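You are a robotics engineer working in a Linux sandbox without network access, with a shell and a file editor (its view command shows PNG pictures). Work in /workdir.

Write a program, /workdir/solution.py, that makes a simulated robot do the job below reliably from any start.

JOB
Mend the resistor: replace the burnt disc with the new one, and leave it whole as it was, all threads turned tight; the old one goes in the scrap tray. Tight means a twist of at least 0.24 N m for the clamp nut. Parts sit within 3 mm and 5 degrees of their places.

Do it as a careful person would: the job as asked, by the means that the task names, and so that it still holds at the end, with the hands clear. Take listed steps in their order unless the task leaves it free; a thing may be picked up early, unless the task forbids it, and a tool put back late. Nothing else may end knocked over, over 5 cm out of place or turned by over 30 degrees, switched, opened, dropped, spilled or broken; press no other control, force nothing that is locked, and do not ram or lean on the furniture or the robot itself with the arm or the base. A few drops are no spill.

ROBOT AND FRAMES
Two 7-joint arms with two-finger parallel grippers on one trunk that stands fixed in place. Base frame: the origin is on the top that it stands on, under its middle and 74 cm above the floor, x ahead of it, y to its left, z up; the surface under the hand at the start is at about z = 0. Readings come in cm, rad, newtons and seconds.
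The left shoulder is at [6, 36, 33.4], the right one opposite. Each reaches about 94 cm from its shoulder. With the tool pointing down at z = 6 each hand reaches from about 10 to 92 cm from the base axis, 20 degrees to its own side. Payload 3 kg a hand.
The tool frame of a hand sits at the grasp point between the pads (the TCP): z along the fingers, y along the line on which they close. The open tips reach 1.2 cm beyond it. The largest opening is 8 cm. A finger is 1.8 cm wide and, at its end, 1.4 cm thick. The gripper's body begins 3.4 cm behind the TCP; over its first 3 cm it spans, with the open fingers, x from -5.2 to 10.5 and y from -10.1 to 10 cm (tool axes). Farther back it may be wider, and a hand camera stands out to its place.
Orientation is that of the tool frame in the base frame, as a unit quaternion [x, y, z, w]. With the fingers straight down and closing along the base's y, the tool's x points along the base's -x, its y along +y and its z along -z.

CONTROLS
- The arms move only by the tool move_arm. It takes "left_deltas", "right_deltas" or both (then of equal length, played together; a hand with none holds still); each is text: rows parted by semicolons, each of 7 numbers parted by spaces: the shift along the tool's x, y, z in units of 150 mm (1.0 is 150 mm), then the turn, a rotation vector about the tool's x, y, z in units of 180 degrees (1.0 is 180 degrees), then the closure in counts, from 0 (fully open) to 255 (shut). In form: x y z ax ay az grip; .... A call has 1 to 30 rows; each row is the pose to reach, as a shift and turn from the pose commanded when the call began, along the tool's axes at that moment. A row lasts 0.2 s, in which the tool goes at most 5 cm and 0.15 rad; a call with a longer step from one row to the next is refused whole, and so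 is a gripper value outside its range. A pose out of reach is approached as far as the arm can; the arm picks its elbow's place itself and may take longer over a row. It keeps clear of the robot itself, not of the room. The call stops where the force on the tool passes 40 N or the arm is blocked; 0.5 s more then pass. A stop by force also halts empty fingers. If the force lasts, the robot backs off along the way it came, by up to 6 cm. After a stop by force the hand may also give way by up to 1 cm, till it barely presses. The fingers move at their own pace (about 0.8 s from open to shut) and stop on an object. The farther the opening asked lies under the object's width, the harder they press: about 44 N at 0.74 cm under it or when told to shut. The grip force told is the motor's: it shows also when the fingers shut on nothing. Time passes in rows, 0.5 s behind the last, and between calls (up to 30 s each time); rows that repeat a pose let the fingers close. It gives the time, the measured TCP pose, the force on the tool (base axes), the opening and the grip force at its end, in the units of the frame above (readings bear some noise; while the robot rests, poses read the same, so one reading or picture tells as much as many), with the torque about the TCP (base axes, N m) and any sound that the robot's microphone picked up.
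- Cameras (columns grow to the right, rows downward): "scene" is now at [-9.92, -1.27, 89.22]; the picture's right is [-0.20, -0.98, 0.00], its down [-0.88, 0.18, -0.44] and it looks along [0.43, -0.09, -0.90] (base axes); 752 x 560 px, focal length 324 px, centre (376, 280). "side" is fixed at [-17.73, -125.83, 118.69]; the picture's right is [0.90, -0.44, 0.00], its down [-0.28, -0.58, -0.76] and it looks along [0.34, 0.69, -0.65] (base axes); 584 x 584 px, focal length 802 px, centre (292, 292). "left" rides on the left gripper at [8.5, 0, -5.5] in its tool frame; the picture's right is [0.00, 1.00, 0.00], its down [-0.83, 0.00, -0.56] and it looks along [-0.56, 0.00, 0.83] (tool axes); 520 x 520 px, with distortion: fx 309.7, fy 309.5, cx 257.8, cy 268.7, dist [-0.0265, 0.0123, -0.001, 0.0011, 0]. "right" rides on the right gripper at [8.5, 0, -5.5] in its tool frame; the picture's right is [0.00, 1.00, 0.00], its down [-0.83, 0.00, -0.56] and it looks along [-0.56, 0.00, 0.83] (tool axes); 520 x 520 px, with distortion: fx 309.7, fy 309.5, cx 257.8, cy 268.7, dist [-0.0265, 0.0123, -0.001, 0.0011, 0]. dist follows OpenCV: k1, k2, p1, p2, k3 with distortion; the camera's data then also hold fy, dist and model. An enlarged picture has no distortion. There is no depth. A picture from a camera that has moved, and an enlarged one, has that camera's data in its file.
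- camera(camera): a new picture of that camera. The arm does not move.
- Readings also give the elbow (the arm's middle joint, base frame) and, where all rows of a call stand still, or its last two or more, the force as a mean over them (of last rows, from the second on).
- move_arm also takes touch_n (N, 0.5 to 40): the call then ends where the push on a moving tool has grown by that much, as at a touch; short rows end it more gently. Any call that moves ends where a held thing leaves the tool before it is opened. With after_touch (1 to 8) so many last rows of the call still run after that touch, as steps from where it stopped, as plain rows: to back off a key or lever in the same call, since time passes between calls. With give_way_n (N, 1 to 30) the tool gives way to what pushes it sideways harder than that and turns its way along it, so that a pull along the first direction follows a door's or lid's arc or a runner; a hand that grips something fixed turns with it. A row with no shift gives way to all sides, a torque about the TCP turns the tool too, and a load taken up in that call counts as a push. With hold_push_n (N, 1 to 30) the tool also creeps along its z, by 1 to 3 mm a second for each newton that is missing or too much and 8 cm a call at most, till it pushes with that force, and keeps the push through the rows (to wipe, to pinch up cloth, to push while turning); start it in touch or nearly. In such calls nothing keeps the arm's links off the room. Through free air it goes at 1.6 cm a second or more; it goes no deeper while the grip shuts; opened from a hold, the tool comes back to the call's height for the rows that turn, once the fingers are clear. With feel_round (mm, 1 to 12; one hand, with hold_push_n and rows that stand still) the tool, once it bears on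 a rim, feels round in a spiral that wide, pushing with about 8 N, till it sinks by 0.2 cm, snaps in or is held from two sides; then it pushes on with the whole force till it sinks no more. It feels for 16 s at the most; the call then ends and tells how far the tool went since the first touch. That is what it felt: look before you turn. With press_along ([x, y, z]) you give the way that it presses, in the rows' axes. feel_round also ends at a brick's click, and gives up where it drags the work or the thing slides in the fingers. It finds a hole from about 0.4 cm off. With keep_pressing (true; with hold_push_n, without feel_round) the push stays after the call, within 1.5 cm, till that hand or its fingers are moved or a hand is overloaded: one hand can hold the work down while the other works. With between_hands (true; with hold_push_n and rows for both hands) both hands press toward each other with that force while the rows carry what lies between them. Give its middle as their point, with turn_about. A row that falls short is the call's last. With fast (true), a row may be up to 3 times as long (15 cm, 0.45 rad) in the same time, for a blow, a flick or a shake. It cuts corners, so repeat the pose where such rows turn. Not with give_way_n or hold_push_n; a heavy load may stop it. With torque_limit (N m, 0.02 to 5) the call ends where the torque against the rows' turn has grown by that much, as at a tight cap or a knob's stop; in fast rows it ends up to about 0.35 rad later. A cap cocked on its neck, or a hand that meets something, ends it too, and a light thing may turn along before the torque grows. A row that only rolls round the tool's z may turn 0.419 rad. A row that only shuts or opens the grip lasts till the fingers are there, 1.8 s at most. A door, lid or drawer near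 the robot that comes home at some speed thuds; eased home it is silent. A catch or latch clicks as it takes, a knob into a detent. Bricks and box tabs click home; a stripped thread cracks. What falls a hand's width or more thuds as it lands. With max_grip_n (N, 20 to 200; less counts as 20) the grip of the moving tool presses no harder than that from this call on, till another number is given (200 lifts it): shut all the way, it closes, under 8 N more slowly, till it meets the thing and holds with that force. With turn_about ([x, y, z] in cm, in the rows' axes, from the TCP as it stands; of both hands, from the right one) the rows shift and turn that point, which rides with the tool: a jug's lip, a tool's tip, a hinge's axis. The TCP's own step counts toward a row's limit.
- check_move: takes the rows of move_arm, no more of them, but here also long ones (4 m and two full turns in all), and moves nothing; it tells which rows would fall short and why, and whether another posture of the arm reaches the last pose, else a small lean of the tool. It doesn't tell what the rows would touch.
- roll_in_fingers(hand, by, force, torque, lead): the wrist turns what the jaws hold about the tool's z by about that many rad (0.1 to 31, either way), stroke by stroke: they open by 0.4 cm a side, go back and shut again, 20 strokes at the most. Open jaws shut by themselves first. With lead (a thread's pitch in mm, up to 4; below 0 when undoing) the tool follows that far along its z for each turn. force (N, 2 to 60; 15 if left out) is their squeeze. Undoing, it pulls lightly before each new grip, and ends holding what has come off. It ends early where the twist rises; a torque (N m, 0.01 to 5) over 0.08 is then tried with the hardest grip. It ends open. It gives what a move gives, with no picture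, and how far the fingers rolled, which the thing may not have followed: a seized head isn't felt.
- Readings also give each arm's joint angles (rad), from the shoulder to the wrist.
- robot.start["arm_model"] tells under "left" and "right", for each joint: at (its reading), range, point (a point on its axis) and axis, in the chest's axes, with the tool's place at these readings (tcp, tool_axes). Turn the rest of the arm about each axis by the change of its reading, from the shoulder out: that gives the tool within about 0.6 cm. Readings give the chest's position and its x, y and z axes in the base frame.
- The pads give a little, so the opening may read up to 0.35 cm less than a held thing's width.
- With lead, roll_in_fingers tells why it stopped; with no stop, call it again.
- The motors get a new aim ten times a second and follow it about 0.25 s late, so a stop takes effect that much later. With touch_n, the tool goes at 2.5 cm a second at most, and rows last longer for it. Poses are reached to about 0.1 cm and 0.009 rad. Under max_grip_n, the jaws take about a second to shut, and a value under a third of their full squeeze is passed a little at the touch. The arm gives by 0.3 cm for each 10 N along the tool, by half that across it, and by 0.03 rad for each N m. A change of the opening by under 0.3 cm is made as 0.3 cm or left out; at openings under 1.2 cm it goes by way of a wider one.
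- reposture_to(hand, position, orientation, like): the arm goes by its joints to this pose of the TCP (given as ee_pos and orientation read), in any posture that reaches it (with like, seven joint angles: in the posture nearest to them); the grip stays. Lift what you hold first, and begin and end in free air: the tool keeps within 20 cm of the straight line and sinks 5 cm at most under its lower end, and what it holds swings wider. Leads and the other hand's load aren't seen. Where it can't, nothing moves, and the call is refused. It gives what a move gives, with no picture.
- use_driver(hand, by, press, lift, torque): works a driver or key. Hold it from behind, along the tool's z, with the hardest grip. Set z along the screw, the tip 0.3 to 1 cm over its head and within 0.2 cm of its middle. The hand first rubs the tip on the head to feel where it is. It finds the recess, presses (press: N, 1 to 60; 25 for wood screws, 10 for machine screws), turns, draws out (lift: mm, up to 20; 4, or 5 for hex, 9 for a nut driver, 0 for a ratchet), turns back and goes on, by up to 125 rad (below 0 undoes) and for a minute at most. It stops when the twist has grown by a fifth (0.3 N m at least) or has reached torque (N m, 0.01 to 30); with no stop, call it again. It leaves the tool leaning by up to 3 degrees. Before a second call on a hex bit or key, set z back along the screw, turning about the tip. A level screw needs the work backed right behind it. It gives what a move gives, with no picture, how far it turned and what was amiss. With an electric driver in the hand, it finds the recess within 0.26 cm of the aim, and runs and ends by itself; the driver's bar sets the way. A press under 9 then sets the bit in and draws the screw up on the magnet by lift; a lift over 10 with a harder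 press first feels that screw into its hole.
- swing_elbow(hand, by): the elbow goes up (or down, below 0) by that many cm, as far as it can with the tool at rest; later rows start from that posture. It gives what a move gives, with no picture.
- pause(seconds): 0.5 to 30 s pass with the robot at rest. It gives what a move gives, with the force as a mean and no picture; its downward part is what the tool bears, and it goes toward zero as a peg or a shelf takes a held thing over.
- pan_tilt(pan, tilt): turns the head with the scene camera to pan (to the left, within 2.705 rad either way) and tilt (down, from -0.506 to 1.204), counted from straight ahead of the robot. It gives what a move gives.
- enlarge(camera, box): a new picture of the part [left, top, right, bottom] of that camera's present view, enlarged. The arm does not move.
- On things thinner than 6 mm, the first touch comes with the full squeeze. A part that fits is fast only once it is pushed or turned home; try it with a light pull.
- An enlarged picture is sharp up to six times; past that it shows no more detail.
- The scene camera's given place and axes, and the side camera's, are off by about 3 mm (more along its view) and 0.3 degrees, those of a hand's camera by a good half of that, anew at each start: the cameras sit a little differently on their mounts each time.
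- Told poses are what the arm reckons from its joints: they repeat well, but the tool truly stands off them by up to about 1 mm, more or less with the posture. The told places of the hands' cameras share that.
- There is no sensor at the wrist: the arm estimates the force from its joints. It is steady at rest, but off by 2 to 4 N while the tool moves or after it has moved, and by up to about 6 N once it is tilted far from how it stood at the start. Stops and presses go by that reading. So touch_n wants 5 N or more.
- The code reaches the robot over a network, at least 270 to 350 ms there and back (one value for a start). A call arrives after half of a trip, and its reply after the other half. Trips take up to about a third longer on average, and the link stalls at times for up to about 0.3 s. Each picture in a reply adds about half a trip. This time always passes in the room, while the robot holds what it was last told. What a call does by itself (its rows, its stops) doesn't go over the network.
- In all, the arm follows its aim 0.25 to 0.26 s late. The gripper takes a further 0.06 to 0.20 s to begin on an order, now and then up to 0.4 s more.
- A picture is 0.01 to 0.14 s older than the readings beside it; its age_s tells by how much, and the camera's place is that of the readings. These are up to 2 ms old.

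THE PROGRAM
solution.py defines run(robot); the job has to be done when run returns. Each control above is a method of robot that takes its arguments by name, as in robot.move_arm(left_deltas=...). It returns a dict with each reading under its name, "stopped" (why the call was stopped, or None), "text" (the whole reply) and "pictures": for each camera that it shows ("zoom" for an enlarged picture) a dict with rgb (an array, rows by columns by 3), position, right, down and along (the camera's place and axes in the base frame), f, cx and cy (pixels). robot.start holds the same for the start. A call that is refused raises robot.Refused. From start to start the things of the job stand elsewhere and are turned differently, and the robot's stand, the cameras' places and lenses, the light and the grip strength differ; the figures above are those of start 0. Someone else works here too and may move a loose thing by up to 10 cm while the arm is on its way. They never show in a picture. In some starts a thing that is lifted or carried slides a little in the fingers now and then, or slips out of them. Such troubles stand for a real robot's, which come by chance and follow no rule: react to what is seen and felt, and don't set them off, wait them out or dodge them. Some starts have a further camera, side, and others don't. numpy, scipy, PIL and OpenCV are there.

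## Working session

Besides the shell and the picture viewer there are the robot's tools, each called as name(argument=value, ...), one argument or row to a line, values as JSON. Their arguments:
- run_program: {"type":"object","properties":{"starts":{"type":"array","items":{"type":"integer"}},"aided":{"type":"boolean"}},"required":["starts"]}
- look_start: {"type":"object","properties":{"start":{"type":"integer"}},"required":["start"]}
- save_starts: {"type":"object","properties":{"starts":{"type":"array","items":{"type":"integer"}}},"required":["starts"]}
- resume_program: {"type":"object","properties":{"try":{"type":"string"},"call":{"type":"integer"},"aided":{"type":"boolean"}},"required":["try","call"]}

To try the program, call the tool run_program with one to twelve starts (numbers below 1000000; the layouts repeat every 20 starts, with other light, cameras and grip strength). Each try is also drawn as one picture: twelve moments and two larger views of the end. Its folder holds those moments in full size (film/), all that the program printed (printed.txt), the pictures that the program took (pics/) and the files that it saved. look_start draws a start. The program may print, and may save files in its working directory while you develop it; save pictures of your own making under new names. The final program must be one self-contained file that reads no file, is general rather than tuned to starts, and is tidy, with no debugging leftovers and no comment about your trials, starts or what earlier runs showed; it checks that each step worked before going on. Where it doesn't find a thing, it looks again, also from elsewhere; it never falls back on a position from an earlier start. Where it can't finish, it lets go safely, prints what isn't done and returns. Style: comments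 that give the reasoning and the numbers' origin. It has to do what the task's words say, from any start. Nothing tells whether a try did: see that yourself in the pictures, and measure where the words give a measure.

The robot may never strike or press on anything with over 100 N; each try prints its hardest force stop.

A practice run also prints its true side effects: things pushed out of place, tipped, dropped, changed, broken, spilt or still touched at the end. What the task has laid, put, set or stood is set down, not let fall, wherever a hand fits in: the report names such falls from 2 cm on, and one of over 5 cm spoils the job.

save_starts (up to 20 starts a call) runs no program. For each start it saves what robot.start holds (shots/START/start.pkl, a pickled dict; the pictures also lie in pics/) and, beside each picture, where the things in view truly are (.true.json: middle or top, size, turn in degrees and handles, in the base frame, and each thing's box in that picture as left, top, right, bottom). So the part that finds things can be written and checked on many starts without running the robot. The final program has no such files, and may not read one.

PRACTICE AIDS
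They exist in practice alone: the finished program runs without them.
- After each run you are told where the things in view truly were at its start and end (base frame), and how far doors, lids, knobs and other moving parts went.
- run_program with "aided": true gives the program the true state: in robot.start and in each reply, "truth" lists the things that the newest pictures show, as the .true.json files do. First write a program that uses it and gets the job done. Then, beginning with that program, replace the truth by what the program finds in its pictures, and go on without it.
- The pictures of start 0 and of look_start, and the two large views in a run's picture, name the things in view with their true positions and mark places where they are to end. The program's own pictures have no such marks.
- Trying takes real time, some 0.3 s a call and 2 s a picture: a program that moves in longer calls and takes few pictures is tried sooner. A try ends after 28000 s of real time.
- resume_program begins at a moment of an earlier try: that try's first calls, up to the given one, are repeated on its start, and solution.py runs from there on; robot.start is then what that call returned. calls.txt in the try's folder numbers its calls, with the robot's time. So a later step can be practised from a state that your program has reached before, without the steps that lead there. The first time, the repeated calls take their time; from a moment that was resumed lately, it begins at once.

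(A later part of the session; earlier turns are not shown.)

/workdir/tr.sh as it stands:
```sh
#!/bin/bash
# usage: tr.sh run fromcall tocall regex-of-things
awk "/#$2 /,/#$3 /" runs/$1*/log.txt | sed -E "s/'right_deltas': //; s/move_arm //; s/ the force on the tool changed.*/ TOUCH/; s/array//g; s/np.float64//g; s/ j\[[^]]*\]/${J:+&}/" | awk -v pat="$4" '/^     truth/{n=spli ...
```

```bash
cd /workdir; J=1 W=230 ./tr.sh 034_start33 14 45 "clamp nut|6.1]" | cut -c1-260
```

```text
  #14 enlarge {'camera': 'right', 'box': [150, 175, 366, 392]} 
        T; blue disc [26.0, 4.5, 6.1] -90.0 t0; clamp nut [26.0, 4.5, 16.5] -90.0 t0
     fits [([25.985, 4.464, -0.004], (0.94)), ([27.19, 3.277, -0.001], (0.29))]
     refine [25.976, 4.467, 0.0] [0.0, 0.0, 1.0] 0.41
   rod [25.985, 4.464, 0.0]
close_on(clamp nut, Pose(point=([25.98,  4.46, 17.25]), yaw=(-42.323536895752724), lean=0.0))
  #15 30.3 {'1 rows'} p[25.98, 4.47, 22.47] F[0.6, 0.2, 1.3] Tz -0.12 w4.71 j[-0.13 -0.38  1.25  2.5   0.49  0.83  1.49]  
  #16 33.2 {'2 rows', 'touch_n': 6.0} p[25.98, 4.48, 17.28] F[0.0, 0.4, 2.2] Tz -0.02 w4.71 j[-0.41 -0.24  1.56  2.54  0.4   0.64  1.57]  
  #17 34.6 {'1 rows'} p[26.02, 4.47, 17.28] F[-1.8, -1.8, 5.5] Tz -0.18 w3.3 j[-0.42 -0.23  1.56  2.54  0.4   0.65  1.56]  
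  #18 35.7 {'1 rows'} p[26.03, 4.48, 17.29] F[-5.5, -7.6, 16.4] Tz -0.19 w3.3 j[-0.42 -0.23  1.57  2.54  0.4   0.65  1.56]  
  #19 38.0 {'7 rows'} p[26.04, 4.66, 17.31] F[-9.0, -16.1, 26.6] Tz -0.12 w3.3 j[-0.36 -0.02  1.48  2.54  0.03  0.62  0.78]  
        T; blue disc [26.0, 4.6, 6.1] -90.0 t0; clamp nut [26.0, 4.6, 16.6] -29.0 t0
  #20 39.0 {'1 rows'} p[25.82, 4.3, 17.34] F[0.3, 0.3, -15.0] Tz -0.03 w3.3 j[-0.39 -0.22  1.53  2.54  0.37  0.65  0.53]  
        T; clamp nut [25.8, 4.3, 16.6] -29.0 t1
  #21 42.1 {'11 rows'} p[25.94, 4.37, 17.33] F[-1.5, 0.7, -13.8] Tz 0.02 w3.3 j[ 0.13 -0.03  0.98  2.56  0.04  0.6  -3.21]  
        T; clamp nut [26.0, 4.4, 16.6] -161.0 t1
  #22 46.8 {'14 rows'} p[26.03, 4.47, 17.8] F[-0.4, 0.6, 0.6] Tz 0.02 w4.29 j[-0.28 -0.12  1.41  2.54  0.2   0.63  1.71]  
        T; blue disc [25.9, 4.3, 6.1] 66.0 t0; clamp nut [25.9, 4.3, 16.6] -161.0 t0
  #23 47.8 {'1 rows'} p[25.93, 4.45, 17.36] F[-1.0, 0.7, 1.8] Tz 0.08 w4.29 j[-0.32 -0.12  1.45  2.56  0.2   0.6   1.7 ]  
  #24 49.3 {'1 rows'} p[25.84, 4.38, 17.34] F[-3.6, -4.6, 4.5] Tz -0.06 w3.3 j[-0.31 -0.12  1.44  2.56  0.21  0.6   1.69]  
        T; blue disc [25.9, 4.3, 6.1] 66.0 t0; clamp nut [25.9, 4.3, 16.6] -160.0 t0
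  #25 53.1 {'14 rows'} p[26.04, 4.68, 17.45] F[1.8, 5.6, 1.1] Tz 0.12 w3.3 j[ 0.14 -0.02  0.98  2.55  0.04  0.59 -3.2 ]  
        T; blue disc [26.0, 4.7, 6.1] 71.0 t0; clamp nut [26.0, 4.6, 16.7] 128.0 t0
  #26 58.2 {'14 rows'} p[25.9, 4.49, 17.34] F[0.8, -0.4, 0.2] Tz -0.15 w4.29 j[ 0.09 -0.03  1.03  2.56  0.04  0.59  1.83]  
        T; blue disc [26.1, 4.7, 6.1] 71.0 t0; clamp nut [26.0, 4.7, 16.7] 128.0 t0
  #27 59.3 {'1 rows'} p[26.04, 4.44, 17.44] F[0.8, -0.1, 0.5] Tz -0.2 w4.29 j[ 0.09 -0.03  1.02  2.55  0.04  0.61  1.81]  
  #28 60.7 {'1 rows'} p[26.07, 4.51, 17.47] F[3.3, 4.0, 0.8] Tz -0.14 w3.27 j[ 0.09 -0.02  1.02  2.55  0.04  0.61  1.82]  
        T; blue disc [26.0, 4.7, 6.1] 71.0 t0; clamp nut [26.0, 4.6, 16.7] 129.0 t0
  #29 64.4 {'14 rows'} p[25.87, 4.33, 17.53] F[-4.9, -5.1, 5.6] Tz 0.1 w3.27 j[ 0.29 -0.03  0.82  2.56  0.04  0.61 -3.2 ]  
        T; blue disc [25.9, 4.5, 6.1] 74.0 t0; clamp nut [25.9, 4.4, 16.8] 57.0 t0
  #30 68.7 {'14 rows'} p[26.05, 4.41, 17.47] F[0.3, 1.0, 0.1] Tz -0.02 w4.29 j[ 0.26 -0.02  0.85  2.55  0.04  0.61  1.83]  
  #31 70.0 {'1 rows'} p[26.0, 4.53, 17.5] F[0.0, 0.4, 0.1] Tz -0.13 w4.29 j[ 0.26 -0.02  0.85  2.55  0.03  0.61  1.81]  
  #32 71.8 {'1 rows'} p[25.88, 4.44, 17.55] F[-3.1, -1.4, 2.2] Tz -0.13 w3.27 j[ 0.26 -0.03  0.85  2.55  0.04  0.61  1.81]  
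        T; blue disc [25.9, 4.5, 6.1] 74.0 t0; clamp nut [25.9, 4.4, 16.8] 58.0 t0
  #33 75.5 {'14 rows'} p[25.93, 4.45, 17.64] F[-0.7, -1.0, 4.8] Tz -0.09 w3.27 j[ 0.42 -0.03  0.7   2.56  0.04  0.61 -3.2 ]  
        T; blue disc [25.9, 4.5, 6.1] 74.0 t0; clamp nut [25.9, 4.4, 16.9] -15.0 t0
  #34 79.4 {'14 rows'} p[25.97, 4.44, 17.58] F[-1.5, 0.4, 0.0] Tz -0.23 w4.29 j[ 0.36 -0.02  0.75  2.55  0.03  0.61  1.83]  
  #35 80.4 {'1 rows'} p[25.97, 4.53, 17.59] F[-1.4, -0.5, -0.4] Tz -0.18 w4.29 j[ 0.36 -0.02  0.75  2.55  0.03  0.61  1.82]  
  #36 82.2 {'1 rows'} p[25.93, 4.41, 17.56] F[-3.4, -3.0, -0.4] Tz -0.16 w3.27 j[ 0.36 -0.03  0.75  2.56  0.03  0.6   1.82]  
        T; blue disc [25.9, 4.5, 6.1] 74.0 t0; clamp nut [25.9, 4.4, 16.9] -14.0 t0
  #37 85.9 {'14 rows'} p[25.93, 4.4, 17.63] F[-2.9, -3.6, 1.8] Tz -0.23 w3.27 j[ 0.48 -0.03  0.63  2.56  0.02  0.61 -3.19]  
        T; blue disc [25.9, 4.5, 6.1] 74.0 t0; clamp nut [25.9, 4.4, 17.0] -86.0 t0
  #38 90.2 {'14 rows'} p[25.97, 4.54, 17.65] F[0.4, 0.8, 0.4] Tz -0.16 w4.26 j[ 0.42 -0.02  0.7   2.55  0.03  0.61  1.83]  
  #39 91.4 {'1 rows'} p[25.97, 4.42, 17.61] F[0.2, 1.3, 0.4] Tz -0.16 w4.26 j[ 0.42 -0.03  0.7   2.55  0.03  0.61  1.82]  
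  #40 92.8 {'1 rows'} p[25.94, 4.39, 17.73] F[0.1, -2.1, 1.5] Tz -0.17 w3.27 j[ 0.42 -0.03  0.7   2.56  0.04  0.6   1.82]  
  #41 96.5 {'14 rows'} p[25.91, 4.37, 17.83] F[-4.5, -1.5, 3.4] Tz -0.17 w3.27 j[ 0.55 -0.03  0.56  2.56  0.03  0.61 -3.2 ]  
        T; blue disc [26.0, 4.5, 6.1] 74.0 t0; clamp nut [25.9, 4.4, 17.1] -157.0 t0
  #42 100.8 {'14 rows'} p[25.97, 4.47, 17.72] F[-1.6, -0.5, 1.2] Tz -0.09 w4.26 j[ 0.46 -0.03  0.65  2.55  0.02  0.61  1.84]  
  #43 102.0 {'1 rows'} p[25.97, 4.46, 17.79] F[-1.0, -0.2, 0.3] Tz -0.13 w4.26 j[ 0.46 -0.03  0.65  2.56  0.04  0.6   1.81]  
  #44 103.9 {'1 rows'} p[25.96, 4.41, 17.78] F[-4.4, -1.0, 1.7] Tz -0.18 w3.24 j[ 0.46 -0.03  0.65  2.56  0.04  0.61  1.81]  
        T; blue disc [26.0, 4.5, 6.1] 74.0 t0; clamp nut [25.9, 4.4, 17.1] -156.0 t0
  #45 107.8 {'14 rows'} p[25.92, 4.39, 17.88] F[-4.6, -3.6, 4.1] Tz -0.1 w3.24 j[ 0.59 -0.03  0.52  2.56  0.03  0.61 -3.19]  
```

```bash
cd /workdir; cat tr.sh; cat tr.py; cat foot.py; cat src/z_dev.py
```

```text
#!/bin/bash
# usage: tr.sh run fromcall tocall regex-of-things
awk "/#$2 /,/#$3 /" runs/$1*/log.txt | sed -E "s/'right_deltas': //; s/move_arm //; s/ the force on the tool changed.*/ TOUCH/; s/array//g; s/np.float64//g; s/ j\[[^]]*\]/${J:+&}/" | awk -v pat="$4" '/^     truth/{n=split(substr($0,11),a,";"); s=""; for(i=1;i<=n;i++) if (pat!="" && a[i] ~ pat) s=s ";" a[i]; if (s!="" && s!=last) print "        T" s; last=s; next} {print}' | cut -c1-${W:-210}
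import pickle,sys,time
exec(open('src/a_head.py').read()+open('src/b_vision.py').read())
from mont import mont
np.set_printoptions(precision=3,suppress=True,linewidth=150)
full=[DISC,FIN,BURNT,FIN,DISC,PLATE,NUT]; S=np.array([31,-5.5,0]); R='runs/006_start0/'
ims=[]
for n,k in [('rod0',6),('plate_see',6),('plate_pre',6),('disc_see',5),('disc_pre',5),('fin_see',4),('fin_pre',4),('burnt_see',3)]:
    d=pickle.load(open(R+n+'.pkl','rb')); v=View(d['pic'],-d['R']@[0.19,0.04,-0.06])
    fit=fit_near(v,stack_shape(full[:k]),S,0.6,0.05)[0]; print(n,fit.base,fit.share)
    K=3
    im=cv2.resize(np.clip(v.rgb*1.3,0,255).astype(np.uint8),None,fx=K,fy=K,interpolation=cv2.INTER_CUBIC)
    for r,z in ((0.5,15.1),(0.4,16.98),(0.3,17.1)):
        for a in range(0,360,15):
            u=v.pixels(fit.base+heading(a)*r+UP*z); cv2.circle(im,tuple(int(x) for x in np.rint((u+.5)*K-.5)),2,(255,0,255),-1)
    c=((v.pixels(fit.base+UP*16)+.5)*K).astype(int); s=int(1.5*K*v.scale(fit.base+UP*16))
    ims.append((im[max(c[1]-s,0):c[1]+s,max(c[0]-s,0):c[0]+s],n))
mont(ims,'tmp/a.png',490,4)
import re,sys,glob
for d in sorted(glob.glob('runs/'+sys.argv[1]+'_start*')):
    last=None; step=''; call=''; out=[]
    for l in open(d+'/log.txt'):
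        if re.match(r'[a-z_]+\(',l): step=l.split(',')[0].strip()[:28]
        elif l.startswith('  #'): call=l.split()[0]
        elif l.startswith('     truth'):
            m=re.search(r'blue disc \[([-\d.]+), ([-\d.]+), 6.1\] ([-\d.]+)',l)
            if m:
                cur=tuple(map(float,m.groups()))
                if last and (abs(cur[2]-last[2])>=2 or abs(cur[0]-last[0])+abs(cur[1]-last[1])>0.25): out.append(f'{call} {step} {last}->{cur}')
                last=cur
    print(d,out)


# ---- development logging (not in the final program) ----
import pickle, time, traceback, os
from PIL import Image
np.set_printoptions(precision=2, suppress=True, linewidth=200)
_LOG = []
_N = {"call": 0, "t": 0.0, "truth": None, "pic": 0}
def log(*a):
    with open("log.txt", "a") as f: print(*a, file=f)
class _Proxy:
    def __init__(s, robot): s._r = robot; s.start = robot.start; s.Refused = robot.Refused
    def __getattr__(s, name):
        fn = getattr(s._r, name)
        def call(**kw):
            r = fn(**kw); _N["call"] += 1
            if "t" in r: _N["t"] = r["t"]
            short = {k: (v if not k.endswith("deltas") else "%d rows" % (v.count(";") + 1)) for k, v in kw.items()}
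            h = "left" if "left_deltas" in kw else "right"
            extra = [l for l in r["text"].split("\n") if not l.startswith(("left", "right", "chest", "head", "t:", "stopped"))]
            if h + "_ee_pos" in r:
                log("  #%d %.1f %s %s p%s F%s Tz %s w%s j%s %s %s" % (_N["call"], _N["t"], name, short, r[h + "_ee_pos"], r[h + "_force"], r[h + "_ft_torque"][2], r[h + "_gripper_width"], np.array(r[h + "_joint angles"]), r["stopped"] or "", extra or ""))
            else:
                log("  #%d %s %s %s" % (_N["call"], name, short, r["text"][:150] if name == "check_move" else ""))
            if r.get("truth"):
                log("     truth", "; ".join("%s %s %s t%s" % (t["name"], t.get("centre"), t.get("yaw"), t.get("tilt")) for t in r["truth"] if "centre" in t and t["name"] != "leaflet"))
            if r.get("pictures", {}).get("zoom"):
                pickle.dump(dict(pic=r["pictures"]["zoom"], truth=r.get("truth")), open("p%03d.pkl" % _N["call"], "wb"))
            return r
        return call
def _trace(cls, names):
    for n in names:
        def wrap(fn, n=n):
            def inner(self, *a, **k):
                if n == "bring":
                    log("#%d t=%.0f" % (_N["call"], _N["t"]))
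                log("%s(%s)" % (n, ", ".join(getattr(x, "name", None) or (str(x) if not callable(x) else "fn") for x in a)))
                out = fn(self, *a, **k)
                if n in ("calibrate",): log("   rod", self.rod.round(3).tolist(), "camera error", self.arm.camera_error.round(3).tolist())
                elif n == "measure_rod": log("   rod", self.rod.round(3).tolist())
                elif n == "survey": log("   ", self.foot, self.tray, self.dish, self.leaflet[0])
                elif n in ("locate", "search"): log("   ->", a[0].where, a[0].base)
                elif n in ("fit_stack", "hover_over_top"): pass
                elif out is not None and not isinstance(out, View): log("   %s ->" % n, out)
                return out
            return inner
        if hasattr(cls, n): setattr(cls, n, wrap(getattr(cls, n)))
_trace(Job, "bring survey calibrate measure_rod locate search fell_on_rod shows_on_rod go_home free_the_hand pose_at_rod free_spot burnt_is_on_top close_on lift_off pick_up set_down park scrap measure_grip slide_on stroke comes_tight mount holds_fast undo start_thread tighten check_top".split())
AUDIT = False
_tighten = Job.tighten
def _audited(self):
    _tighten(self)
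    if AUDIT and self.arm.reply.get("truth"):
        def yaws():
            T = self.arm.reply["truth"]
            return [[t["yaw"] for t in T if t["name"] == n and abs(t["centre"][2] - z) < 0.5][:1] for n, z in (("clamp nut", 16.5), ("blue disc", 6.1))]
        log("AUDIT begins")
        self.arm.move(self.pose_at_rod(self.nut, 15.6), touch_n=6)
        a = yaws(); self.grip_nut(); self.arm.roll(-22, step=0.05); b = yaws()
        print("audit (nut, foot) before", a, "after a free 22 degree turn", b)
        self.arm.open(4.7); self.arm.move(self.arm.pose.at_height(TRAVEL))
Job.tighten = _audited
_refine = refine
def refine(view, shape, *a, **k):
    out = _refine(view, shape, *a, **k)
    if shape[1] is STUD_TIP or k.get("hinge") is not None: log("     refine", out.base.round(3).tolist(), out.axis.round(3).tolist(), round(out.share, 2))
    return out
_fit_near = fit_near
def fit_near(view, shape, *a, **k):
    out = _fit_near(view, shape, *a, **k)
    log("     fits", [(f.base.round(3).tolist(), round(f.share, 2)) for f in out[:2]])
    return out
_print = print
def print(*a, **k):
    if "file" in k: return _print(*a, **k)
    _print("#%d t=%.0f" % (_N["call"], _N["t"]), *a); log("PRINT", *a)
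_run = run
def run(robot):
    try: _run(_Proxy(robot))
    except Exception: print(traceback.format_exc()[-1500:])
    print("end")
```

```bash
cd /workdir; J=1 W=200 ./tr.sh 034_start49 228 300 "clamp nut|6.1]" | sed -E "s/blue disc //; s/clamp nut/nut/" | cut -c1-200
```

```text
  #228 404.9 {'1 rows'} p[25.94, -0.4, 17.94] F[-1.3, 0.0, 0.8] Tz -0.07 w3.28 j[ 1.55 -0.16 -0.51  2.69 -0.14  0.6  -3.07]  
        T; [25.9, -0.5, 6.1] -90.0 t0; nut [25.9, -0.5, 17.2] 108.0 t0
  #229 409.0 {'14 rows', 'torque_limit': 0.5} p[25.88, -0.45, 17.84] F[-3.8, 3.5, -0.2] Tz 0.02 w3.28 j[ 1.03 -0.14  0.03  2.69  0.01  0.6   1.85]  
        T; [26.0, -0.5, 6.1] -90.0 t0; nut [26.0, -0.5, 17.2] 180.0 t0
  #230 410.2 {'1 rows'} p[25.99, -0.44, 17.94] F[-0.3, 1.8, -0.8] Tz -0.06 w4.28 j[ 1.03 -0.14  0.03  2.69  0.01  0.6   1.84]  
        T; [25.9, -0.5, 6.1] -90.0 t0; nut [25.9, -0.5, 17.1] 179.0 t0
   stroke -> 0.08
stroke(288.0, False)
  #231 413.8 {'14 rows'} p[25.96, -0.41, 17.91] F[0.3, -0.2, -1.0] Tz -0.05 w4.28 j[ 1.51 -0.15 -0.47  2.69 -0.12  0.6  -3.1 ]  
  #232 414.9 {'1 rows'} p[26.0, -0.42, 17.91] F[-0.3, 0.8, -0.7] Tz -0.08 w4.28 j[ 1.5  -0.15 -0.46  2.69 -0.13  0.6  -3.08]  
  #233 416.6 {'1 rows'} p[25.95, -0.4, 17.91] F[0.2, 0.1, 0.5] Tz -0.1 w3.28 j[ 1.5  -0.16 -0.46  2.69 -0.13  0.59 -3.08]  
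  #234 420.7 {'14 rows', 'torque_limit': 0.5} p[25.88, -0.45, 17.83] F[-3.4, 1.1, -1.0] Tz 0.06 w3.28 j[ 1.04 -0.14  0.02  2.69 -0.    0.59  1.87]  
        T; [26.0, -0.5, 6.1] -90.0 t0; nut [26.0, -0.5, 17.0] -109.0 t0
  #235 421.9 {'1 rows'} p[25.93, -0.48, 17.9] F[-0.4, -1.0, -0.7] Tz 0.01 w4.27 j[ 1.04 -0.14  0.02  2.69 -0.01  0.59  1.86]  
        T; [25.9, -0.5, 6.1] -90.0 t0; nut [26.0, -0.5, 17.0] -109.0 t0
   stroke -> 0.049999999999999996
stroke(288.0, False)
  #236 425.5 {'14 rows'} p[26.03, -0.51, 17.86] F[-1.2, 1.0, -1.2] Tz 0.01 w4.27 j[ 1.53 -0.16 -0.49  2.69 -0.14  0.59 -3.09]  
  #237 426.5 {'1 rows'} p[25.88, -0.33, 17.74] F[-0.7, -0.9, 0.9] Tz 0.05 w4.27 j[ 1.53 -0.15 -0.48  2.69 -0.13  0.59 -3.07]  
  #238 428.2 {'1 rows'} p[26.0, -0.42, 17.75] F[2.0, -1.1, 0.9] Tz 0.07 w3.28 j[ 1.53 -0.15 -0.49  2.69 -0.13  0.59 -3.07]  
        T; [25.9, -0.5, 6.1] -90.0 t0; nut [25.9, -0.5, 17.0] -109.0 t0
  #239 431.8 {'14 rows', 'torque_limit': 0.5} p[25.8, -0.46, 17.63] F[-4.0, -2.5, -0.7] Tz 0.0 w3.28 j[ 1.04 -0.14  0.03  2.69  0.    0.58  1.86]  
        T; [25.9, -0.6, 6.1] -90.0 t0; nut [25.9, -0.6, 16.9] -37.0 t0
  #240 433.0 {'1 rows'} p[25.93, -0.39, 17.74] F[0.3, -0.1, -1.0] Tz 0.02 w4.27 j[ 1.03 -0.14  0.03  2.69  0.    0.59  1.86]  
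   stroke -> -0.02
stroke(288.0, False)
  #241 436.6 {'14 rows'} p[25.88, -0.41, 17.69] F[-0.8, 1.0, 1.9] Tz 0.06 w4.27 j[ 1.51 -0.15 -0.46  2.69 -0.13  0.59 -3.08]  
  #242 437.6 {'1 rows'} p[26.03, -0.44, 17.7] F[-1.7, 0.7, 0.8] Tz 0.02 w4.27 j[ 1.51 -0.15 -0.47  2.69 -0.11  0.6  -3.1 ]  
  #243 438.8 {'1 rows'} p[25.98, -0.42, 17.7] F[-3.4, 1.1, -0.3] Tz 0.03 w3.28 j[ 1.51 -0.15 -0.46  2.69 -0.12  0.59 -3.09]  
  #244 442.4 {'14 rows', 'torque_limit': 0.5} p[25.96, -0.31, 17.62] F[0.6, 3.9, -1.1] Tz -0.05 w3.28 j[ 1.07 -0.13 -0.01  2.69  0.    0.58  1.86]  
        T; [26.1, -0.3, 6.1] -94.0 t0; nut [26.1, -0.4, 16.9] 34.0 t0
  #245 444.1 {'1 rows'} p[25.94, -0.33, 17.58] F[-0.3, -0.5, -0.1] Tz -0.01 w4.27 j[ 1.07 -0.13 -0.01  2.69  0.    0.59  1.86]  
        T; [26.1, -0.3, 6.1] -94.0 t0; nut [26.1, -0.3, 16.8] 34.0 t0
   stroke -> -0.04
stroke(288.0, False)
  #246 447.7 {'14 rows'} p[25.96, -0.44, 17.7] F[-1.3, 0.2, -2.2] Tz -0.02 w4.27 j[ 1.45 -0.15 -0.41  2.69 -0.1   0.59 -3.12]  
  #247 448.7 {'1 rows'} p[26.0, -0.47, 17.52] F[-0.4, 1.2, -1.3] Tz 0.02 w4.27 j[ 1.45 -0.14 -0.4   2.69 -0.11  0.59 -3.09]  
  #248 450.4 {'1 rows'} p[26.02, -0.47, 17.52] F[-0.5, 1.0, -0.8] Tz 0.02 w3.28 j[ 1.45 -0.14 -0.4   2.69 -0.11  0.59 -3.09]  
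  #249 454.1 {'14 rows', 'torque_limit': 0.5} p[26.08, -0.67, 17.48] F[2.9, -5.5, -1.2] Tz -0.13 w3.26 j[ 1.04 -0.13  0.02  2.7  -0.    0.58  1.86]  
        T; nut [26.0, -0.5, 16.8] 105.0 t1
  #250 456.2 {'1 rows'} p[26.1, -0.84, 17.41] F[0.8, 0.4, -0.2] Tz -0.06 w4.26 j[ 1.03 -0.14  0.02  2.71 -0.    0.57  1.87]  
        T; [26.0, -0.7, 6.1] -100.0 t0; nut [26.0, -0.7, 16.7] 105.0 t0
   stroke -> -0.07
stroke(288.0, False)
  #251 459.9 {'14 rows'} p[25.97, -0.51, 17.52] F[0.9, 0.5, 0.3] Tz -0.06 w4.26 j[ 1.51 -0.15 -0.47  2.7  -0.13  0.58 -3.1 ]  
  #252 460.9 {'1 rows'} p[26.01, -0.4, 17.47] F[0.8, 1.1, -1.1] Tz -0.05 w4.26 j[ 1.52 -0.14 -0.48  2.69 -0.11  0.59 -3.1 ]  
  #253 462.6 {'1 rows'} p[26.13, -0.44, 17.44] F[4.2, 0.4, -1.5] Tz -0.04 w3.25 j[ 1.52 -0.14 -0.48  2.69 -0.1   0.59 -3.1 ]  
  #254 466.3 {'14 rows', 'torque_limit': 0.5} p[26.0, -0.27, 17.38] F[-2.2, 5.8, 0.4] Tz 0.06 w3.23 j[ 1.05 -0.12  0.01  2.69  0.    0.58  1.85]  
        T; nut [26.3, -0.5, 16.7] 175.0 t1
  #255 468.0 {'1 rows'} p[26.03, -0.3, 17.43] F[-2.2, -1.2, -0.7] Tz -0.01 w4.22 j[ 1.05 -0.13  0.01  2.69 -0.    0.58  1.85]  
        T; [26.1, -0.3, 6.1] -109.0 t0; nut [26.1, -0.3, 16.6] 175.0 t0
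   stroke -> 0.06999999999999999
stroke(159.43539970727517, False)
  #256 471.6 {'14 rows'} p[26.04, -0.45, 17.41] F[0.1, -0.3, -0.3] Tz 0.04 w4.22 j[ 1.43 -0.14 -0.39  2.69 -0.09  0.58 -3.12]  
  #257 472.6 {'1 rows'} p[25.94, -0.44, 17.39] F[0.5, 0.7, 0.3] Tz 0.04 w4.22 j[ 1.43 -0.14 -0.38  2.69 -0.09  0.58 -3.1 ]  
  #258 473.8 {'1 rows'} p[26.04, -0.47, 17.38] F[3.1, -1.8, -0.1] Tz 0.11 w3.24 j[ 1.43 -0.14 -0.38  2.69 -0.09  0.58 -3.1 ]  
  #259 476.3 {'8 rows', 'torque_limit': 0.5} p[26.09, -0.31, 17.35] F[3.0, 3.8, -0.6] Tz 0.01 w3.23 j[ 1.22 -0.12 -0.16  2.69 -0.04  0.57 -0.35]  
        T; [26.1, -0.3, 6.1] -109.0 t0; nut [26.1, -0.4, 16.6] 15.0 t0
  #260 478.4 {'1 rows'} p[26.12, -0.23, 17.31] F[-1.7, -0.7, -0.7] Tz -0.01 w4.22 j[ 1.22 -0.12 -0.16  2.69 -0.05  0.57 -0.33]  
        T; [26.1, -0.3, 6.1] -109.0 t0; nut [26.1, -0.3, 16.6] 15.0 t0
   stroke -> 0.02
stroke(140.0, True)
  #261 481.0 {'9 rows'} p[25.97, -0.39, 17.38] F[-0.7, 0.1, 0.1] Tz -0.03 w4.22 j[ 1.47 -0.14 -0.43  2.69 -0.1   0.58 -3.13]  
  #262 482.0 {'1 rows'} p[25.94, -0.51, 17.26] F[-0.2, -0.4, -1.2] Tz -0.06 w4.22 j[ 1.47 -0.14 -0.42  2.69 -0.1   0.58 -3.09]  
  #263 483.7 {'1 rows'} p[26.01, -0.51, 17.26] F[1.1, 0.6, -0.8] Tz -0.04 w3.29 j[ 1.47 -0.14 -0.43  2.69 -0.1   0.58 -3.1 ]  
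  #264 484.7 {'1 rows'} p[26.01, -0.51, 17.26] F[2.3, -4.0, 9.9] Tz -0.05 w3.29 j[ 1.47 -0.14 -0.42  2.69 -0.1   0.58 -3.1 ]  
  #265 492.3 {'26 rows', 'torque_limit': 0.35} p[26.06, -0.2, 17.19] F[3.0, 4.9, 5.8] Tz 0.19 w3.29 j[ 1.21 -0.12 -0.15  2.69 -0.04  0.57 -0.71]  
        T; [26.1, -0.3, 6.1] -109.0 t0; nut [26.1, -0.3, 16.5] -123.0 t0
  #266 493.3 {'1 rows'} p[26.06, -0.22, 17.2] F[2.8, 5.9, 1.3] Tz 0.17 w3.29 j[ 1.2  -0.12 -0.15  2.69 -0.04  0.56 -0.7 ]  
  #267 495.4 {'1 rows'} p[26.06, -0.21, 17.19] F[0.7, -1.0, -1.1] Tz -0.01 w4.3 j[ 1.2  -0.12 -0.15  2.69 -0.04  0.56 -0.7 ]  
   stroke -> 0.2
comes_tight()
stroke(12.0)
  #268 496.6 {'2 rows'} p[26.06, -0.21, 17.19] F[0.7, -0.9, -1.1] Tz -0.01 w4.3 j[ 1.2  -0.12 -0.15  2.69 -0.04  0.56 -0.7 ]  
  #269 497.6 {'1 rows'} p[25.85, -0.71, 17.04] F[-1.6, 1.2, -1.2] Tz 0.03 w4.3 j[ 1.2  -0.13 -0.15  2.7  -0.03  0.57 -0.7 ]  
  #270 499.5 {'1 rows'} p[26.02, -0.65, 17.07] F[4.5, 4.1, 0.7] Tz 0.08 w3.29 j[ 1.2  -0.12 -0.15  2.7  -0.02  0.57 -0.72]  
        T; [26.1, -0.3, 6.1] -109.0 t0; nut [26.0, -0.4, 16.6] -123.0 t0
  #271 500.5 {'1 rows'} p[26.1, -0.63, 17.04] F[6.7, 0.2, 8.9] Tz 0.01 w3.28 j[ 1.2  -0.12 -0.15  2.69 -0.02  0.57 -0.72]  
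        T; [26.1, -0.3, 6.1] -109.0 t0; nut [26.1, -0.3, 16.5] -123.0 t0
  #272 502.1 {'4 rows'} p[26.1, -0.51, 17.0] F[7.2, 4.3, 6.7] Tz 0.12 w3.19 j[ 1.18 -0.12 -0.13  2.7  -0.03  0.56 -0.51]  
        T; [26.1, -0.4, 6.1] -109.0 t0; nut [26.1, -0.4, 16.5] -126.0 t0
  #273 503.1 {'1 rows'} p[26.09, -0.54, 17.01] F[8.3, 5.2, 0.4] Tz -0.04 w3.19 j[ 1.18 -0.12 -0.13  2.7  -0.02  0.56 -0.51]  
        T; [26.1, -0.4, 6.1] -109.0 t0; nut [26.1, -0.4, 16.5] -127.0 t0
  #274 505.2 {'1 rows'} p[26.11, -0.54, 16.99] F[0.8, 0.5, -0.5] Tz -0.05 w4.19 j[ 1.18 -0.12 -0.13  2.7  -0.02  0.56 -0.51]  
   stroke -> 0.16999999999999998
stroke(12.0)
  #275 506.4 {'2 rows'} p[26.11, -0.54, 16.99] F[0.8, 0.5, -0.5] Tz -0.05 w4.19 j[ 1.18 -0.12 -0.13  2.7  -0.02  0.56 -0.51]  
  #276 507.4 {'1 rows'} p[25.76, -0.67, 17.09] F[-0.3, -0.4, -1.5] Tz -0.02 w4.19 j[ 1.18 -0.13 -0.13  2.7  -0.03  0.57 -0.5 ]  
  #277 508.6 {'1 rows'} p[25.87, -0.59, 17.16] F[3.6, 0.8, -0.3] Tz 0.05 w3.19 j[ 1.18 -0.13 -0.12  2.7  -0.03  0.57 -0.5 ]  
        T; nut [25.9, -0.3, 16.6] -127.0 t1
  #278 509.6 {'1 rows'} p[25.93, -0.64, 17.14] F[4.6, -3.9, 12.6] Tz 0.04 w3.19 j[ 1.18 -0.13 -0.13  2.7  -0.03  0.58 -0.5 ]  
        T; [26.1, -0.4, 6.1] -109.0 t1; nut [26.0, -0.4, 16.6] -127.0 t1
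  #279 511.2 {'4 rows'} p[25.92, -0.65, 17.12] F[5.5, -2.9, 8.8] Tz 0.3 w3.19 j[ 1.16 -0.13 -0.1   2.7  -0.02  0.57 -0.3 ]  
        T; [26.1, -0.4, 6.1] -109.0 t0; nut [26.0, -0.4, 16.6] -138.0 t0
  #280 512.2 {'1 rows'} p[25.93, -0.65, 17.12] F[4.0, -0.5, 2.0] Tz 0.16 w3.19 j[ 1.16 -0.13 -0.1   2.7  -0.02  0.57 -0.3 ]  
  #281 514.3 {'1 rows'} p[26.03, -0.68, 17.08] F[-2.0, -0.4, -1.5] Tz -0.02 w4.19 j[ 1.16 -0.12 -0.11  2.7  -0.02  0.57 -0.31]  
        T; [26.1, -0.4, 6.1] -109.0 t0; nut [26.1, -0.4, 16.5] -138.0 t0
   stroke -> 0.32
stroke(12.0)
  #282 515.5 {'2 rows'} p[26.04, -0.68, 17.08] F[-2.0, -0.4, -1.5] Tz -0.02 w4.19 j[ 1.16 -0.12 -0.11  2.7  -0.02  0.57 -0.31]  
  #283 516.5 {'1 rows'} p[25.66, -0.42, 17.1] F[0.1, -2.0, -0.6] Tz -0.01 w4.19 j[ 1.16 -0.12 -0.09  2.7  -0.03  0.57 -0.28]  
  #284 518.2 {'1 rows'} p[25.79, -0.4, 17.14] F[4.2, -2.7, 2.8] Tz 0.03 w3.19 j[ 1.16 -0.12 -0.1   2.69 -0.03  0.57 -0.28]  
        T; nut [25.8, -0.3, 16.6] -138.0 t1
  #285 519.2 {'1 rows'} p[25.87, -0.42, 17.13] F[3.0, -8.4, 13.7] Tz -0.07 w3.19 j[ 1.16 -0.12 -0.1   2.69 -0.02  0.57 -0.28]  
        T; nut [25.9, -0.3, 16.6] -138.0 t1
  #286 520.8 {'4 rows'} p[25.65, -0.51, 17.07] F[-0.8, -10.5, 10.8] Tz 0.47 w3.19 j[ 1.14 -0.13 -0.08  2.7  -0.01  0.56 -0.1 ]  
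        T; [25.7, -0.4, 6.1] -113.0 t0; nut [25.7, -0.4, 16.5] -149.0 t0
  #287 521.8 {'1 rows'} p[25.65, -0.49, 17.07] F[0.1, -7.8, 3.7] Tz 0.33 w3.18 j[ 1.14 -0.13 -0.07  2.7  -0.02  0.56 -0.09]  
  #288 523.5 {'1 rows'} p[25.64, -0.5, 17.07] F[-0.9, -1.3, -1.0] Tz 0.0 w4.19 j[ 1.14 -0.13 -0.07  2.7  -0.02  0.56 -0.09]  
        T; [25.7, -0.5, 6.1] -113.0 t0; nut [25.7, -0.5, 16.5] -149.0 t0
   stroke -> 0.47
   comes_tight -> True
  #289 524.7 {'2 rows'} p[25.64, -0.41, 22.42] F[-0.2, 0.7, -1.5] Tz 0.05 w4.19 j[ 1.13 -0.25 -0.06  2.66 -0.02  0.74 -0.07]  
shows_on_rod(Kind(radius=1.66, height=1.9, drums=((1.0, 0.0, 0.5), (1.66, 0.5, 1.9)), rings=((1.66, 0.5), (1.66, 1.9), (0.41, 1.9)), colour='dark', hold=1.65), 15.6)
  #290 enlarge {'camera': 'right', 'box': [149, 173, 355, 379]} 
     fits [([25.633, -0.503, 15.611], (0.98)), ([25.609, -0.57, 15.721], (0.98))]
   shows_on_rod -> True
go_home()
  #291 check_move {'11 rows'} every row is in reach
  #292 529.5 {'16 rows'} p[35.83, -54.01, 43.88] F[0.5, 0.3, -0.4] Tz 0.08 w4.19 j[ 0.31 -0.86 -0.6   2.4  -0.44  1.52 -0.08]  
  #293 531.3 reposture_to {'hand': 'right', 'position': [36.0, -54.0, 44.0], 'like': [0.054, -0.298, 0.08, 2.365, 0.026, 1.075, 0.117], 'orientation': [0.0, 1.0, 0.0, 6.123233995736766e-17]} p[36.08, 
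PRINT The resistor is mended, and the burnt disc is in the scrap tray.
PRINT end
```

```bash
cd /workdir; W=200 ./tr.sh 034_start55 275 345 "clamp nut|6.1]" | sed -E "s/blue disc //; s/clamp nut/nut/" | cut -c1-200
```

```text
  #275 491.2 {'1 rows'} p[31.01, -0.48, 17.43] F[2.1, 0.7, 0.6] Tz -0.14 w4.27  
        T; [31.0, -0.5, 6.1] -90.0 t0; nut [31.0, -0.5, 16.6] 101.0 t0
   stroke -> 0.17
comes_tight()
stroke(12.0)
  #276 494.8 {'14 rows'} p[31.04, -0.47, 17.37] F[2.5, 0.3, 1.4] Tz -0.14 w4.27  
  #277 495.8 {'1 rows'} p[30.94, -0.47, 17.41] F[2.4, 0.6, 0.7] Tz -0.09 w4.27  
  #278 497.0 {'1 rows'} p[30.99, -0.49, 17.4] F[2.8, 0.2, 0.7] Tz -0.11 w3.27  
  #279 498.0 {'1 rows'} p[30.99, -0.49, 17.4] F[0.0, -3.1, 10.9] Tz -0.11 w3.27  
  #280 499.6 {'4 rows'} p[30.98, -0.49, 17.38] F[0.6, -3.1, 10.6] Tz -0.17 w3.27  
        T; [31.0, -0.5, 6.1] -90.0 t0; nut [31.0, -0.5, 16.6] 89.0 t0
  #281 500.6 {'1 rows'} p[30.98, -0.49, 17.38] F[2.4, -0.6, 3.2] Tz -0.19 w3.27  
  #282 501.8 {'1 rows'} p[30.98, -0.5, 17.27] F[2.8, 0.3, 0.7] Tz -0.03 w4.27  
   stroke -> -0.14
   comes_tight -> False
stroke(134.69054250438367, False)
  #283 503.0 {'2 rows'} p[30.99, -0.5, 17.29] F[3.0, 0.4, 0.6] Tz -0.03 w4.27  
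  #284 504.0 {'1 rows'} p[31.0, -0.5, 17.28] F[2.7, 0.1, 0.8] Tz -0.09 w4.27  
  #285 505.7 {'1 rows'} p[31.01, -0.45, 17.36] F[2.7, 0.5, 0.5] Tz -0.09 w3.27  
  #286 507.9 {'7 rows', 'torque_limit': 0.5} p[30.96, -0.54, 17.31] F[-0.5, -1.7, 2.7] Tz -0.29 w3.27  
        T; [31.0, -0.5, 6.1] -90.0 t0; nut [31.0, -0.5, 16.6] -46.0 t0
  #287 509.6 {'1 rows'} p[30.95, -0.53, 17.31] F[1.2, 2.1, 2.3] Tz -0.25 w4.27  
   stroke -> -0.03999999999999998
stroke(140.0, True)
  #288 510.8 {'2 rows'} p[30.95, -0.54, 17.31] F[1.4, 2.0, 2.0] Tz -0.26 w4.27  
  #289 511.8 {'1 rows'} p[30.97, -0.43, 17.31] F[1.1, 1.4, 2.0] Tz -0.36 w4.27  
  #290 513.5 {'1 rows'} p[30.97, -0.43, 17.3] F[0.0, 1.5, 1.9] Tz -0.26 w3.27  
  #291 514.5 {'1 rows'} p[30.97, -0.43, 17.3] F[-5.5, -1.8, 12.9] Tz -0.25 w3.27  
  #292 520.8 {'26 rows', 'torque_limit': 0.35} p[30.98, -0.52, 17.23] F[0.8, -0.6, 0.9] Tz -0.2 w3.21 stopped in row 18 (right hand): the torque grew by the amount asked; the commanded pose is now the
        T; [30.9, -0.5, 6.1] -89.0 t0; nut [30.9, -0.5, 16.5] -146.0 t0
  #293 521.8 {'1 rows'} p[31.0, -0.52, 17.23] F[1.4, -0.7, 0.9] Tz -0.1 w3.19  
        T; [30.9, -0.5, 6.1] -89.0 t0; nut [30.9, -0.5, 16.5] -143.0 t0
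  #294 523.0 {'1 rows'} p[31.04, -0.51, 17.36] F[2.3, 0.2, 0.4] Tz -0.06 w4.19  
comes_tight()
stroke(12.0)
  #295 524.2 {'2 rows'} p[31.03, -0.52, 17.34] F[2.4, 0.4, 0.7] Tz -0.06 w4.19  
  #296 525.2 {'1 rows'} p[31.03, -0.43, 17.22] F[1.8, -0.2, 1.5] Tz -0.01 w4.19  
  #297 526.6 {'1 rows'} p[31.04, -0.51, 17.19] F[2.2, -1.0, 1.5] Tz -0.18 w3.19  
  #298 527.6 {'1 rows'} p[31.04, -0.51, 17.19] F[-0.9, -7.3, 12.8] Tz -0.17 w3.19  
  #299 529.2 {'4 rows'} p[31.03, -0.53, 17.18] F[-2.0, -6.5, 12.5] Tz -0.01 w3.19  
        T; [30.9, -0.5, 6.1] -89.0 t0; nut [30.9, -0.5, 16.5] -155.0 t0
  #300 530.2 {'1 rows'} p[31.03, -0.53, 17.18] F[0.3, -3.2, 2.7] Tz -0.07 w3.19  
  #301 532.0 {'1 rows'} p[31.03, -0.53, 17.17] F[1.0, 1.2, 1.4] Tz -0.18 w4.29  
   stroke -> 0.16999999999999998
stroke(12.0)
  #302 533.2 {'2 rows'} p[31.03, -0.53, 17.17] F[1.2, 0.9, 1.4] Tz -0.18 w4.29  
  #303 534.2 {'1 rows'} p[31.04, -0.42, 17.29] F[0.9, 0.2, 1.2] Tz -0.26 w4.29  
  #304 535.9 {'1 rows'} p[30.93, -0.53, 17.26] F[-1.7, -3.1, 2.0] Tz -0.28 w3.19  
  #305 536.9 {'1 rows'} p[30.93, -0.53, 17.26] F[-1.6, -6.8, 11.7] Tz -0.2 w3.19  
  #306 538.5 {'4 rows'} p[30.93, -0.53, 17.26] F[-0.9, -5.2, 9.1] Tz 0.1 w3.19  
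        T; [30.9, -0.5, 6.1] -89.0 t0; nut [30.9, -0.5, 16.5] -167.0 t0
  #307 539.5 {'1 rows'} p[30.93, -0.53, 17.26] F[0.2, -3.4, 3.8] Tz 0.09 w3.19  
  #308 541.5 {'1 rows'} p[30.93, -0.54, 17.25] F[1.1, 0.5, 0.6] Tz -0.1 w4.29  
   stroke -> 0.2
stroke(12.0)
  #309 542.7 {'2 rows'} p[30.93, -0.54, 17.25] F[1.2, 0.5, 0.5] Tz -0.09 w4.29  
  #310 543.7 {'1 rows'} p[31.06, -0.32, 17.13] F[1.3, -0.2, 0.6] Tz -0.24 w4.29  
  #311 545.4 {'1 rows'} p[31.0, -0.48, 17.07] F[0.2, -4.9, 1.0] Tz -0.19 w3.19  
        T; [30.9, -0.5, 6.1] -89.0 t0; nut [30.9, -0.4, 16.6] -167.0 t0
  #312 546.4 {'1 rows'} p[31.0, -0.46, 17.08] F[-0.9, -8.6, 10.6] Tz -0.21 w3.19  
  #313 548.0 {'4 rows'} p[30.84, -0.36, 17.06] F[-3.4, -2.5, 8.7] Tz 0.22 w3.19  
        T; [30.7, -0.3, 6.1] -91.0 t0; nut [30.8, -0.3, 16.6] -178.0 t0
  #314 549.0 {'1 rows'} p[30.87, -0.36, 17.07] F[-2.4, -1.5, 4.0] Tz 0.15 w3.19  
        T; [30.7, -0.3, 6.1] -92.0 t0; nut [30.8, -0.3, 16.6] -178.0 t0
  #315 551.0 {'1 rows'} p[30.77, -0.36, 17.04] F[3.4, 0.4, -0.3] Tz -0.29 w4.29  
        T; [30.7, -0.3, 6.1] -92.0 t0; nut [30.7, -0.3, 16.5] -178.0 t0
   stroke -> 0.51
stroke(12.0)
  #316 552.2 {'2 rows'} p[30.77, -0.36, 17.04] F[3.6, 0.4, -0.7] Tz -0.29 w4.29  
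  #317 553.2 {'1 rows'} p[31.29, -0.41, 17.2] F[1.9, -0.1, -1.3] Tz -0.24 w4.29  
  #318 554.4 {'1 rows'} p[31.19, -0.58, 17.11] F[-1.2, -3.9, -0.9] Tz -0.14 w3.16  
        T; [30.7, -0.3, 6.1] -91.0 t0; nut [30.7, -0.3, 16.6] -178.0 t0
  #319 555.4 {'1 rows'} p[31.19, -0.62, 17.09] F[-4.4, -8.2, 11.4] Tz -0.17 w3.16  
        T; [30.7, -0.3, 6.1] -91.0 t0; nut [30.7, -0.3, 16.5] -178.0 t0
  #320 557.1 {'4 rows'} p[31.13, -0.47, 17.15] F[-7.2, -7.2, 14.4] Tz 0.15 w3.16  
        T; nut [30.7, -0.1, 16.6] 171.0 t1
  #321 558.1 {'1 rows'} p[31.11, -0.46, 17.14] F[-4.0, 0.2, 3.4] Tz 0.01 w3.16  
  #322 560.1 {'1 rows'} p[31.0, -0.46, 17.09] F[2.0, 0.2, 1.9] Tz -0.12 w4.27  
        T; [30.5, -0.1, 6.1] -94.0 t0; nut [30.5, -0.1, 16.5] 171.0 t0
   stroke -> 0.27
stroke(12.0)
  #323 563.7 {'14 rows'} p[31.28, -0.18, 17.27] F[1.2, 5.7, 4.2] Tz -0.25 w4.32  
        T; nut [30.1, -0.9, 16.7] 175.0 t2
  #324 564.8 {'1 rows'} p[30.92, -0.48, 17.18] F[-0.3, 6.6, 2.6] Tz -0.06 w4.35  
  #325 566.1 {'1 rows'} p[30.89, -0.45, 17.23] F[-1.9, 7.3, 3.2] Tz -0.12 w3.27  
        T; nut [30.5, -1.0, 16.9] 175.0 t3
  #326 567.1 {'1 rows'} p[30.86, -0.33, 17.15] F[-2.9, 8.9, 10.0] Tz -0.24 w3.27  
        T; nut [30.5, -0.9, 16.8] 175.0 t2
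  #327 568.7 {'4 rows'} p[31.29, -0.61, 17.16] F[9.9, 4.5, 6.4] Tz 0.17 w3.27  
        T; nut [30.8, -1.1, 16.8] 163.0 t2
  #328 569.7 {'1 rows'} p[31.26, -0.65, 17.18] F[9.7, 4.7, 3.4] Tz 0.12 w3.27  
  #329 571.8 {'1 rows'} p[31.33, -0.56, 17.18] F[2.8, 1.2, 1.1] Tz -0.03 w4.27  
        T; [31.2, -0.7, 6.1] -101.0 t0; nut [31.2, -0.7, 16.5] 163.0 t0
   stroke -> 0.2
stroke(12.0)
  #330 573.0 {'2 rows'} p[31.33, -0.56, 17.17] F[2.8, 1.3, 0.8] Tz -0.03 w4.27  
  #331 574.0 {'1 rows'} p[30.7, -0.63, 17.08] F[3.7, 1.1, 1.6] Tz -0.05 w4.27  
  #332 575.7 {'1 rows'} p[30.84, -0.77, 17.04] F[6.6, -2.4, 1.3] Tz -0.23 w3.29  
        T; [31.1, -0.6, 6.1] -101.0 t1; nut [31.0, -0.6, 16.6] 163.0 t1
  #333 576.7 {'1 rows'} p[30.89, -0.77, 17.02] F[7.8, -6.2, 10.9] Tz -0.13 w3.29  
        T; [31.1, -0.6, 6.1] -101.0 t0; nut [31.0, -0.6, 16.6] 163.0 t0
  #334 578.3 {'4 rows'} p[30.71, -0.7, 16.95] F[2.1, -6.2, 8.7] Tz 0.36 w3.29  
        T; [30.9, -0.6, 6.1] -104.0 t0; nut [30.9, -0.6, 16.5] 153.0 t0
  #335 579.3 {'1 rows'} p[30.72, -0.7, 16.95] F[2.5, -5.2, 4.6] Tz 0.29 w3.29  
  #336 580.9 {'1 rows'} p[30.71, -0.7, 16.94] F[3.5, 0.1, 0.7] Tz -0.03 w4.29  
   stroke -> 0.39
   comes_tight -> True
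  #337 582.1 {'2 rows'} p[30.69, -0.68, 22.55] F[2.3, 1.4, -0.3] Tz -0.18 w4.29  
shows_on_rod(Kind(radius=1.66, height=1.9, drums=((1.0, 0.0, 0.5), (1.66, 0.5, 1.9)), rings=((1.66, 0.5), (1.66, 1.9), (0.41, 1.9)), colour='dark', hold=1.65), 15.6)
  #338 enlarge {'camera': 'right', 'box': [153, 160, 362, 370]} 
     fits [([30.874, -0.598, 15.566], (0.97)), ([30.927, -0.565, 15.663], (0.97))]
   shows_on_rod -> True
go_home()
  #339 check_move {'11 rows'} every row is in reach
  #340 588.4 {'23 rows'} p[35.07, -42.58, 39.19] F[2.0, 2.1, 1.9] Tz -0.13 w4.29  
  #341 590.6 {'7 rows'} p[36.13, -54.01, 44.02] F[1.9, 1.8, 0.3] Tz -0.24 w4.29  
  #342 592.7 reposture_to {'hand': 'right', 'position': [36.0, -54.0, 44.0], 'like': [0.173, -0.325, 0.171, 2.358, 0.061, 1.105, 0.307], 'orientation': [0.0, 1.0, 0.0, 6.123233995736766e-17]} p[35.99,
PRINT The resistor is mended, and the burnt disc is in the scrap tray.
PRINT end
```

```bash
cd /workdir; ls runs/034_start49 | head -20; sed -n '262,272p' runs/034_start49/calls.txt | cut -c1-400; grep -h "stopped in row" runs/034_start55/log.txt | cut -c1-600 | tail -4
```

```text
calls.txt
film
film.png
log.txt
p005.pkl
p007.pkl
p009.pkl
p012.pkl
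p014.pkl
p054.pkl
p060.pkl
p063.pkl
p070.pkl
p076.pkl
p079.pkl
p082.pkl
p089.pkl
p095.pkl
p098.pkl
p105.pkl
262 482.0 s move_arm
263 483.7 s move_arm
264 484.7 s move_arm
265 492.3 s move_arm
266 493.3 s move_arm
267 495.4 s move_arm
268 496.6 s move_arm
269 497.6 s move_arm
270 499.5 s move_arm
271 500.5 s move_arm
272 502.1 s move_arm
  #218 375.3 move_arm {'right_deltas': '5 rows', 'touch_n': 6.0} p[30.98, -0.51, 15.87] F[1.0, 1.3, 2.7] Tz -0.1 w3.78 j[ 0.78 -0.02  0.18  2.62  0.    0.55  1.59] stopped in row 3 (right hand): the force on the tool changed by as much as was asked; the commanded pose now lies on the row's line, as far along as the tool got 
  #235 403.6 move_arm {'right_deltas': '5 rows', 'touch_n': 6.0} p[31.09, -0.29, 17.96] F[-0.6, 0.9, 3.7] Tz -0.13 w3.19 j[ 1.47 -0.08 -0.52  2.61 -0.07  0.59 -3.12] stopped in row 2 (right hand): the force on the tool changed by as much as was asked; the commanded pose now lies on the row's line, as far along as the tool got 
  #237 410.7 move_arm {'right_deltas': '7 rows', 'touch_n': 7.0} p[30.92, -0.75, 17.88] F[-1.1, -3.8, 1.8] Tz -0.28 w3.19 j[ 1.24 -0.08 -0.29  2.61 -0.03  0.61 -0.36] stopped in row 5 (right hand): the force on the tool changed by as much as was asked; the commanded pose now lies on the row's line, as far along as the tool got 
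  #292 520.8 move_arm {'right_deltas': '26 rows', 'torque_limit': 0.35} p[30.98, -0.52, 17.23] F[0.8, -0.6, 0.9] Tz -0.2 w3.21 j[ 0.56 -0.06  0.4   2.61  0.05  0.59  0.9 ] stopped in row 18 (right hand): the torque grew by the amount asked; the commanded pose is now the measured one 
```

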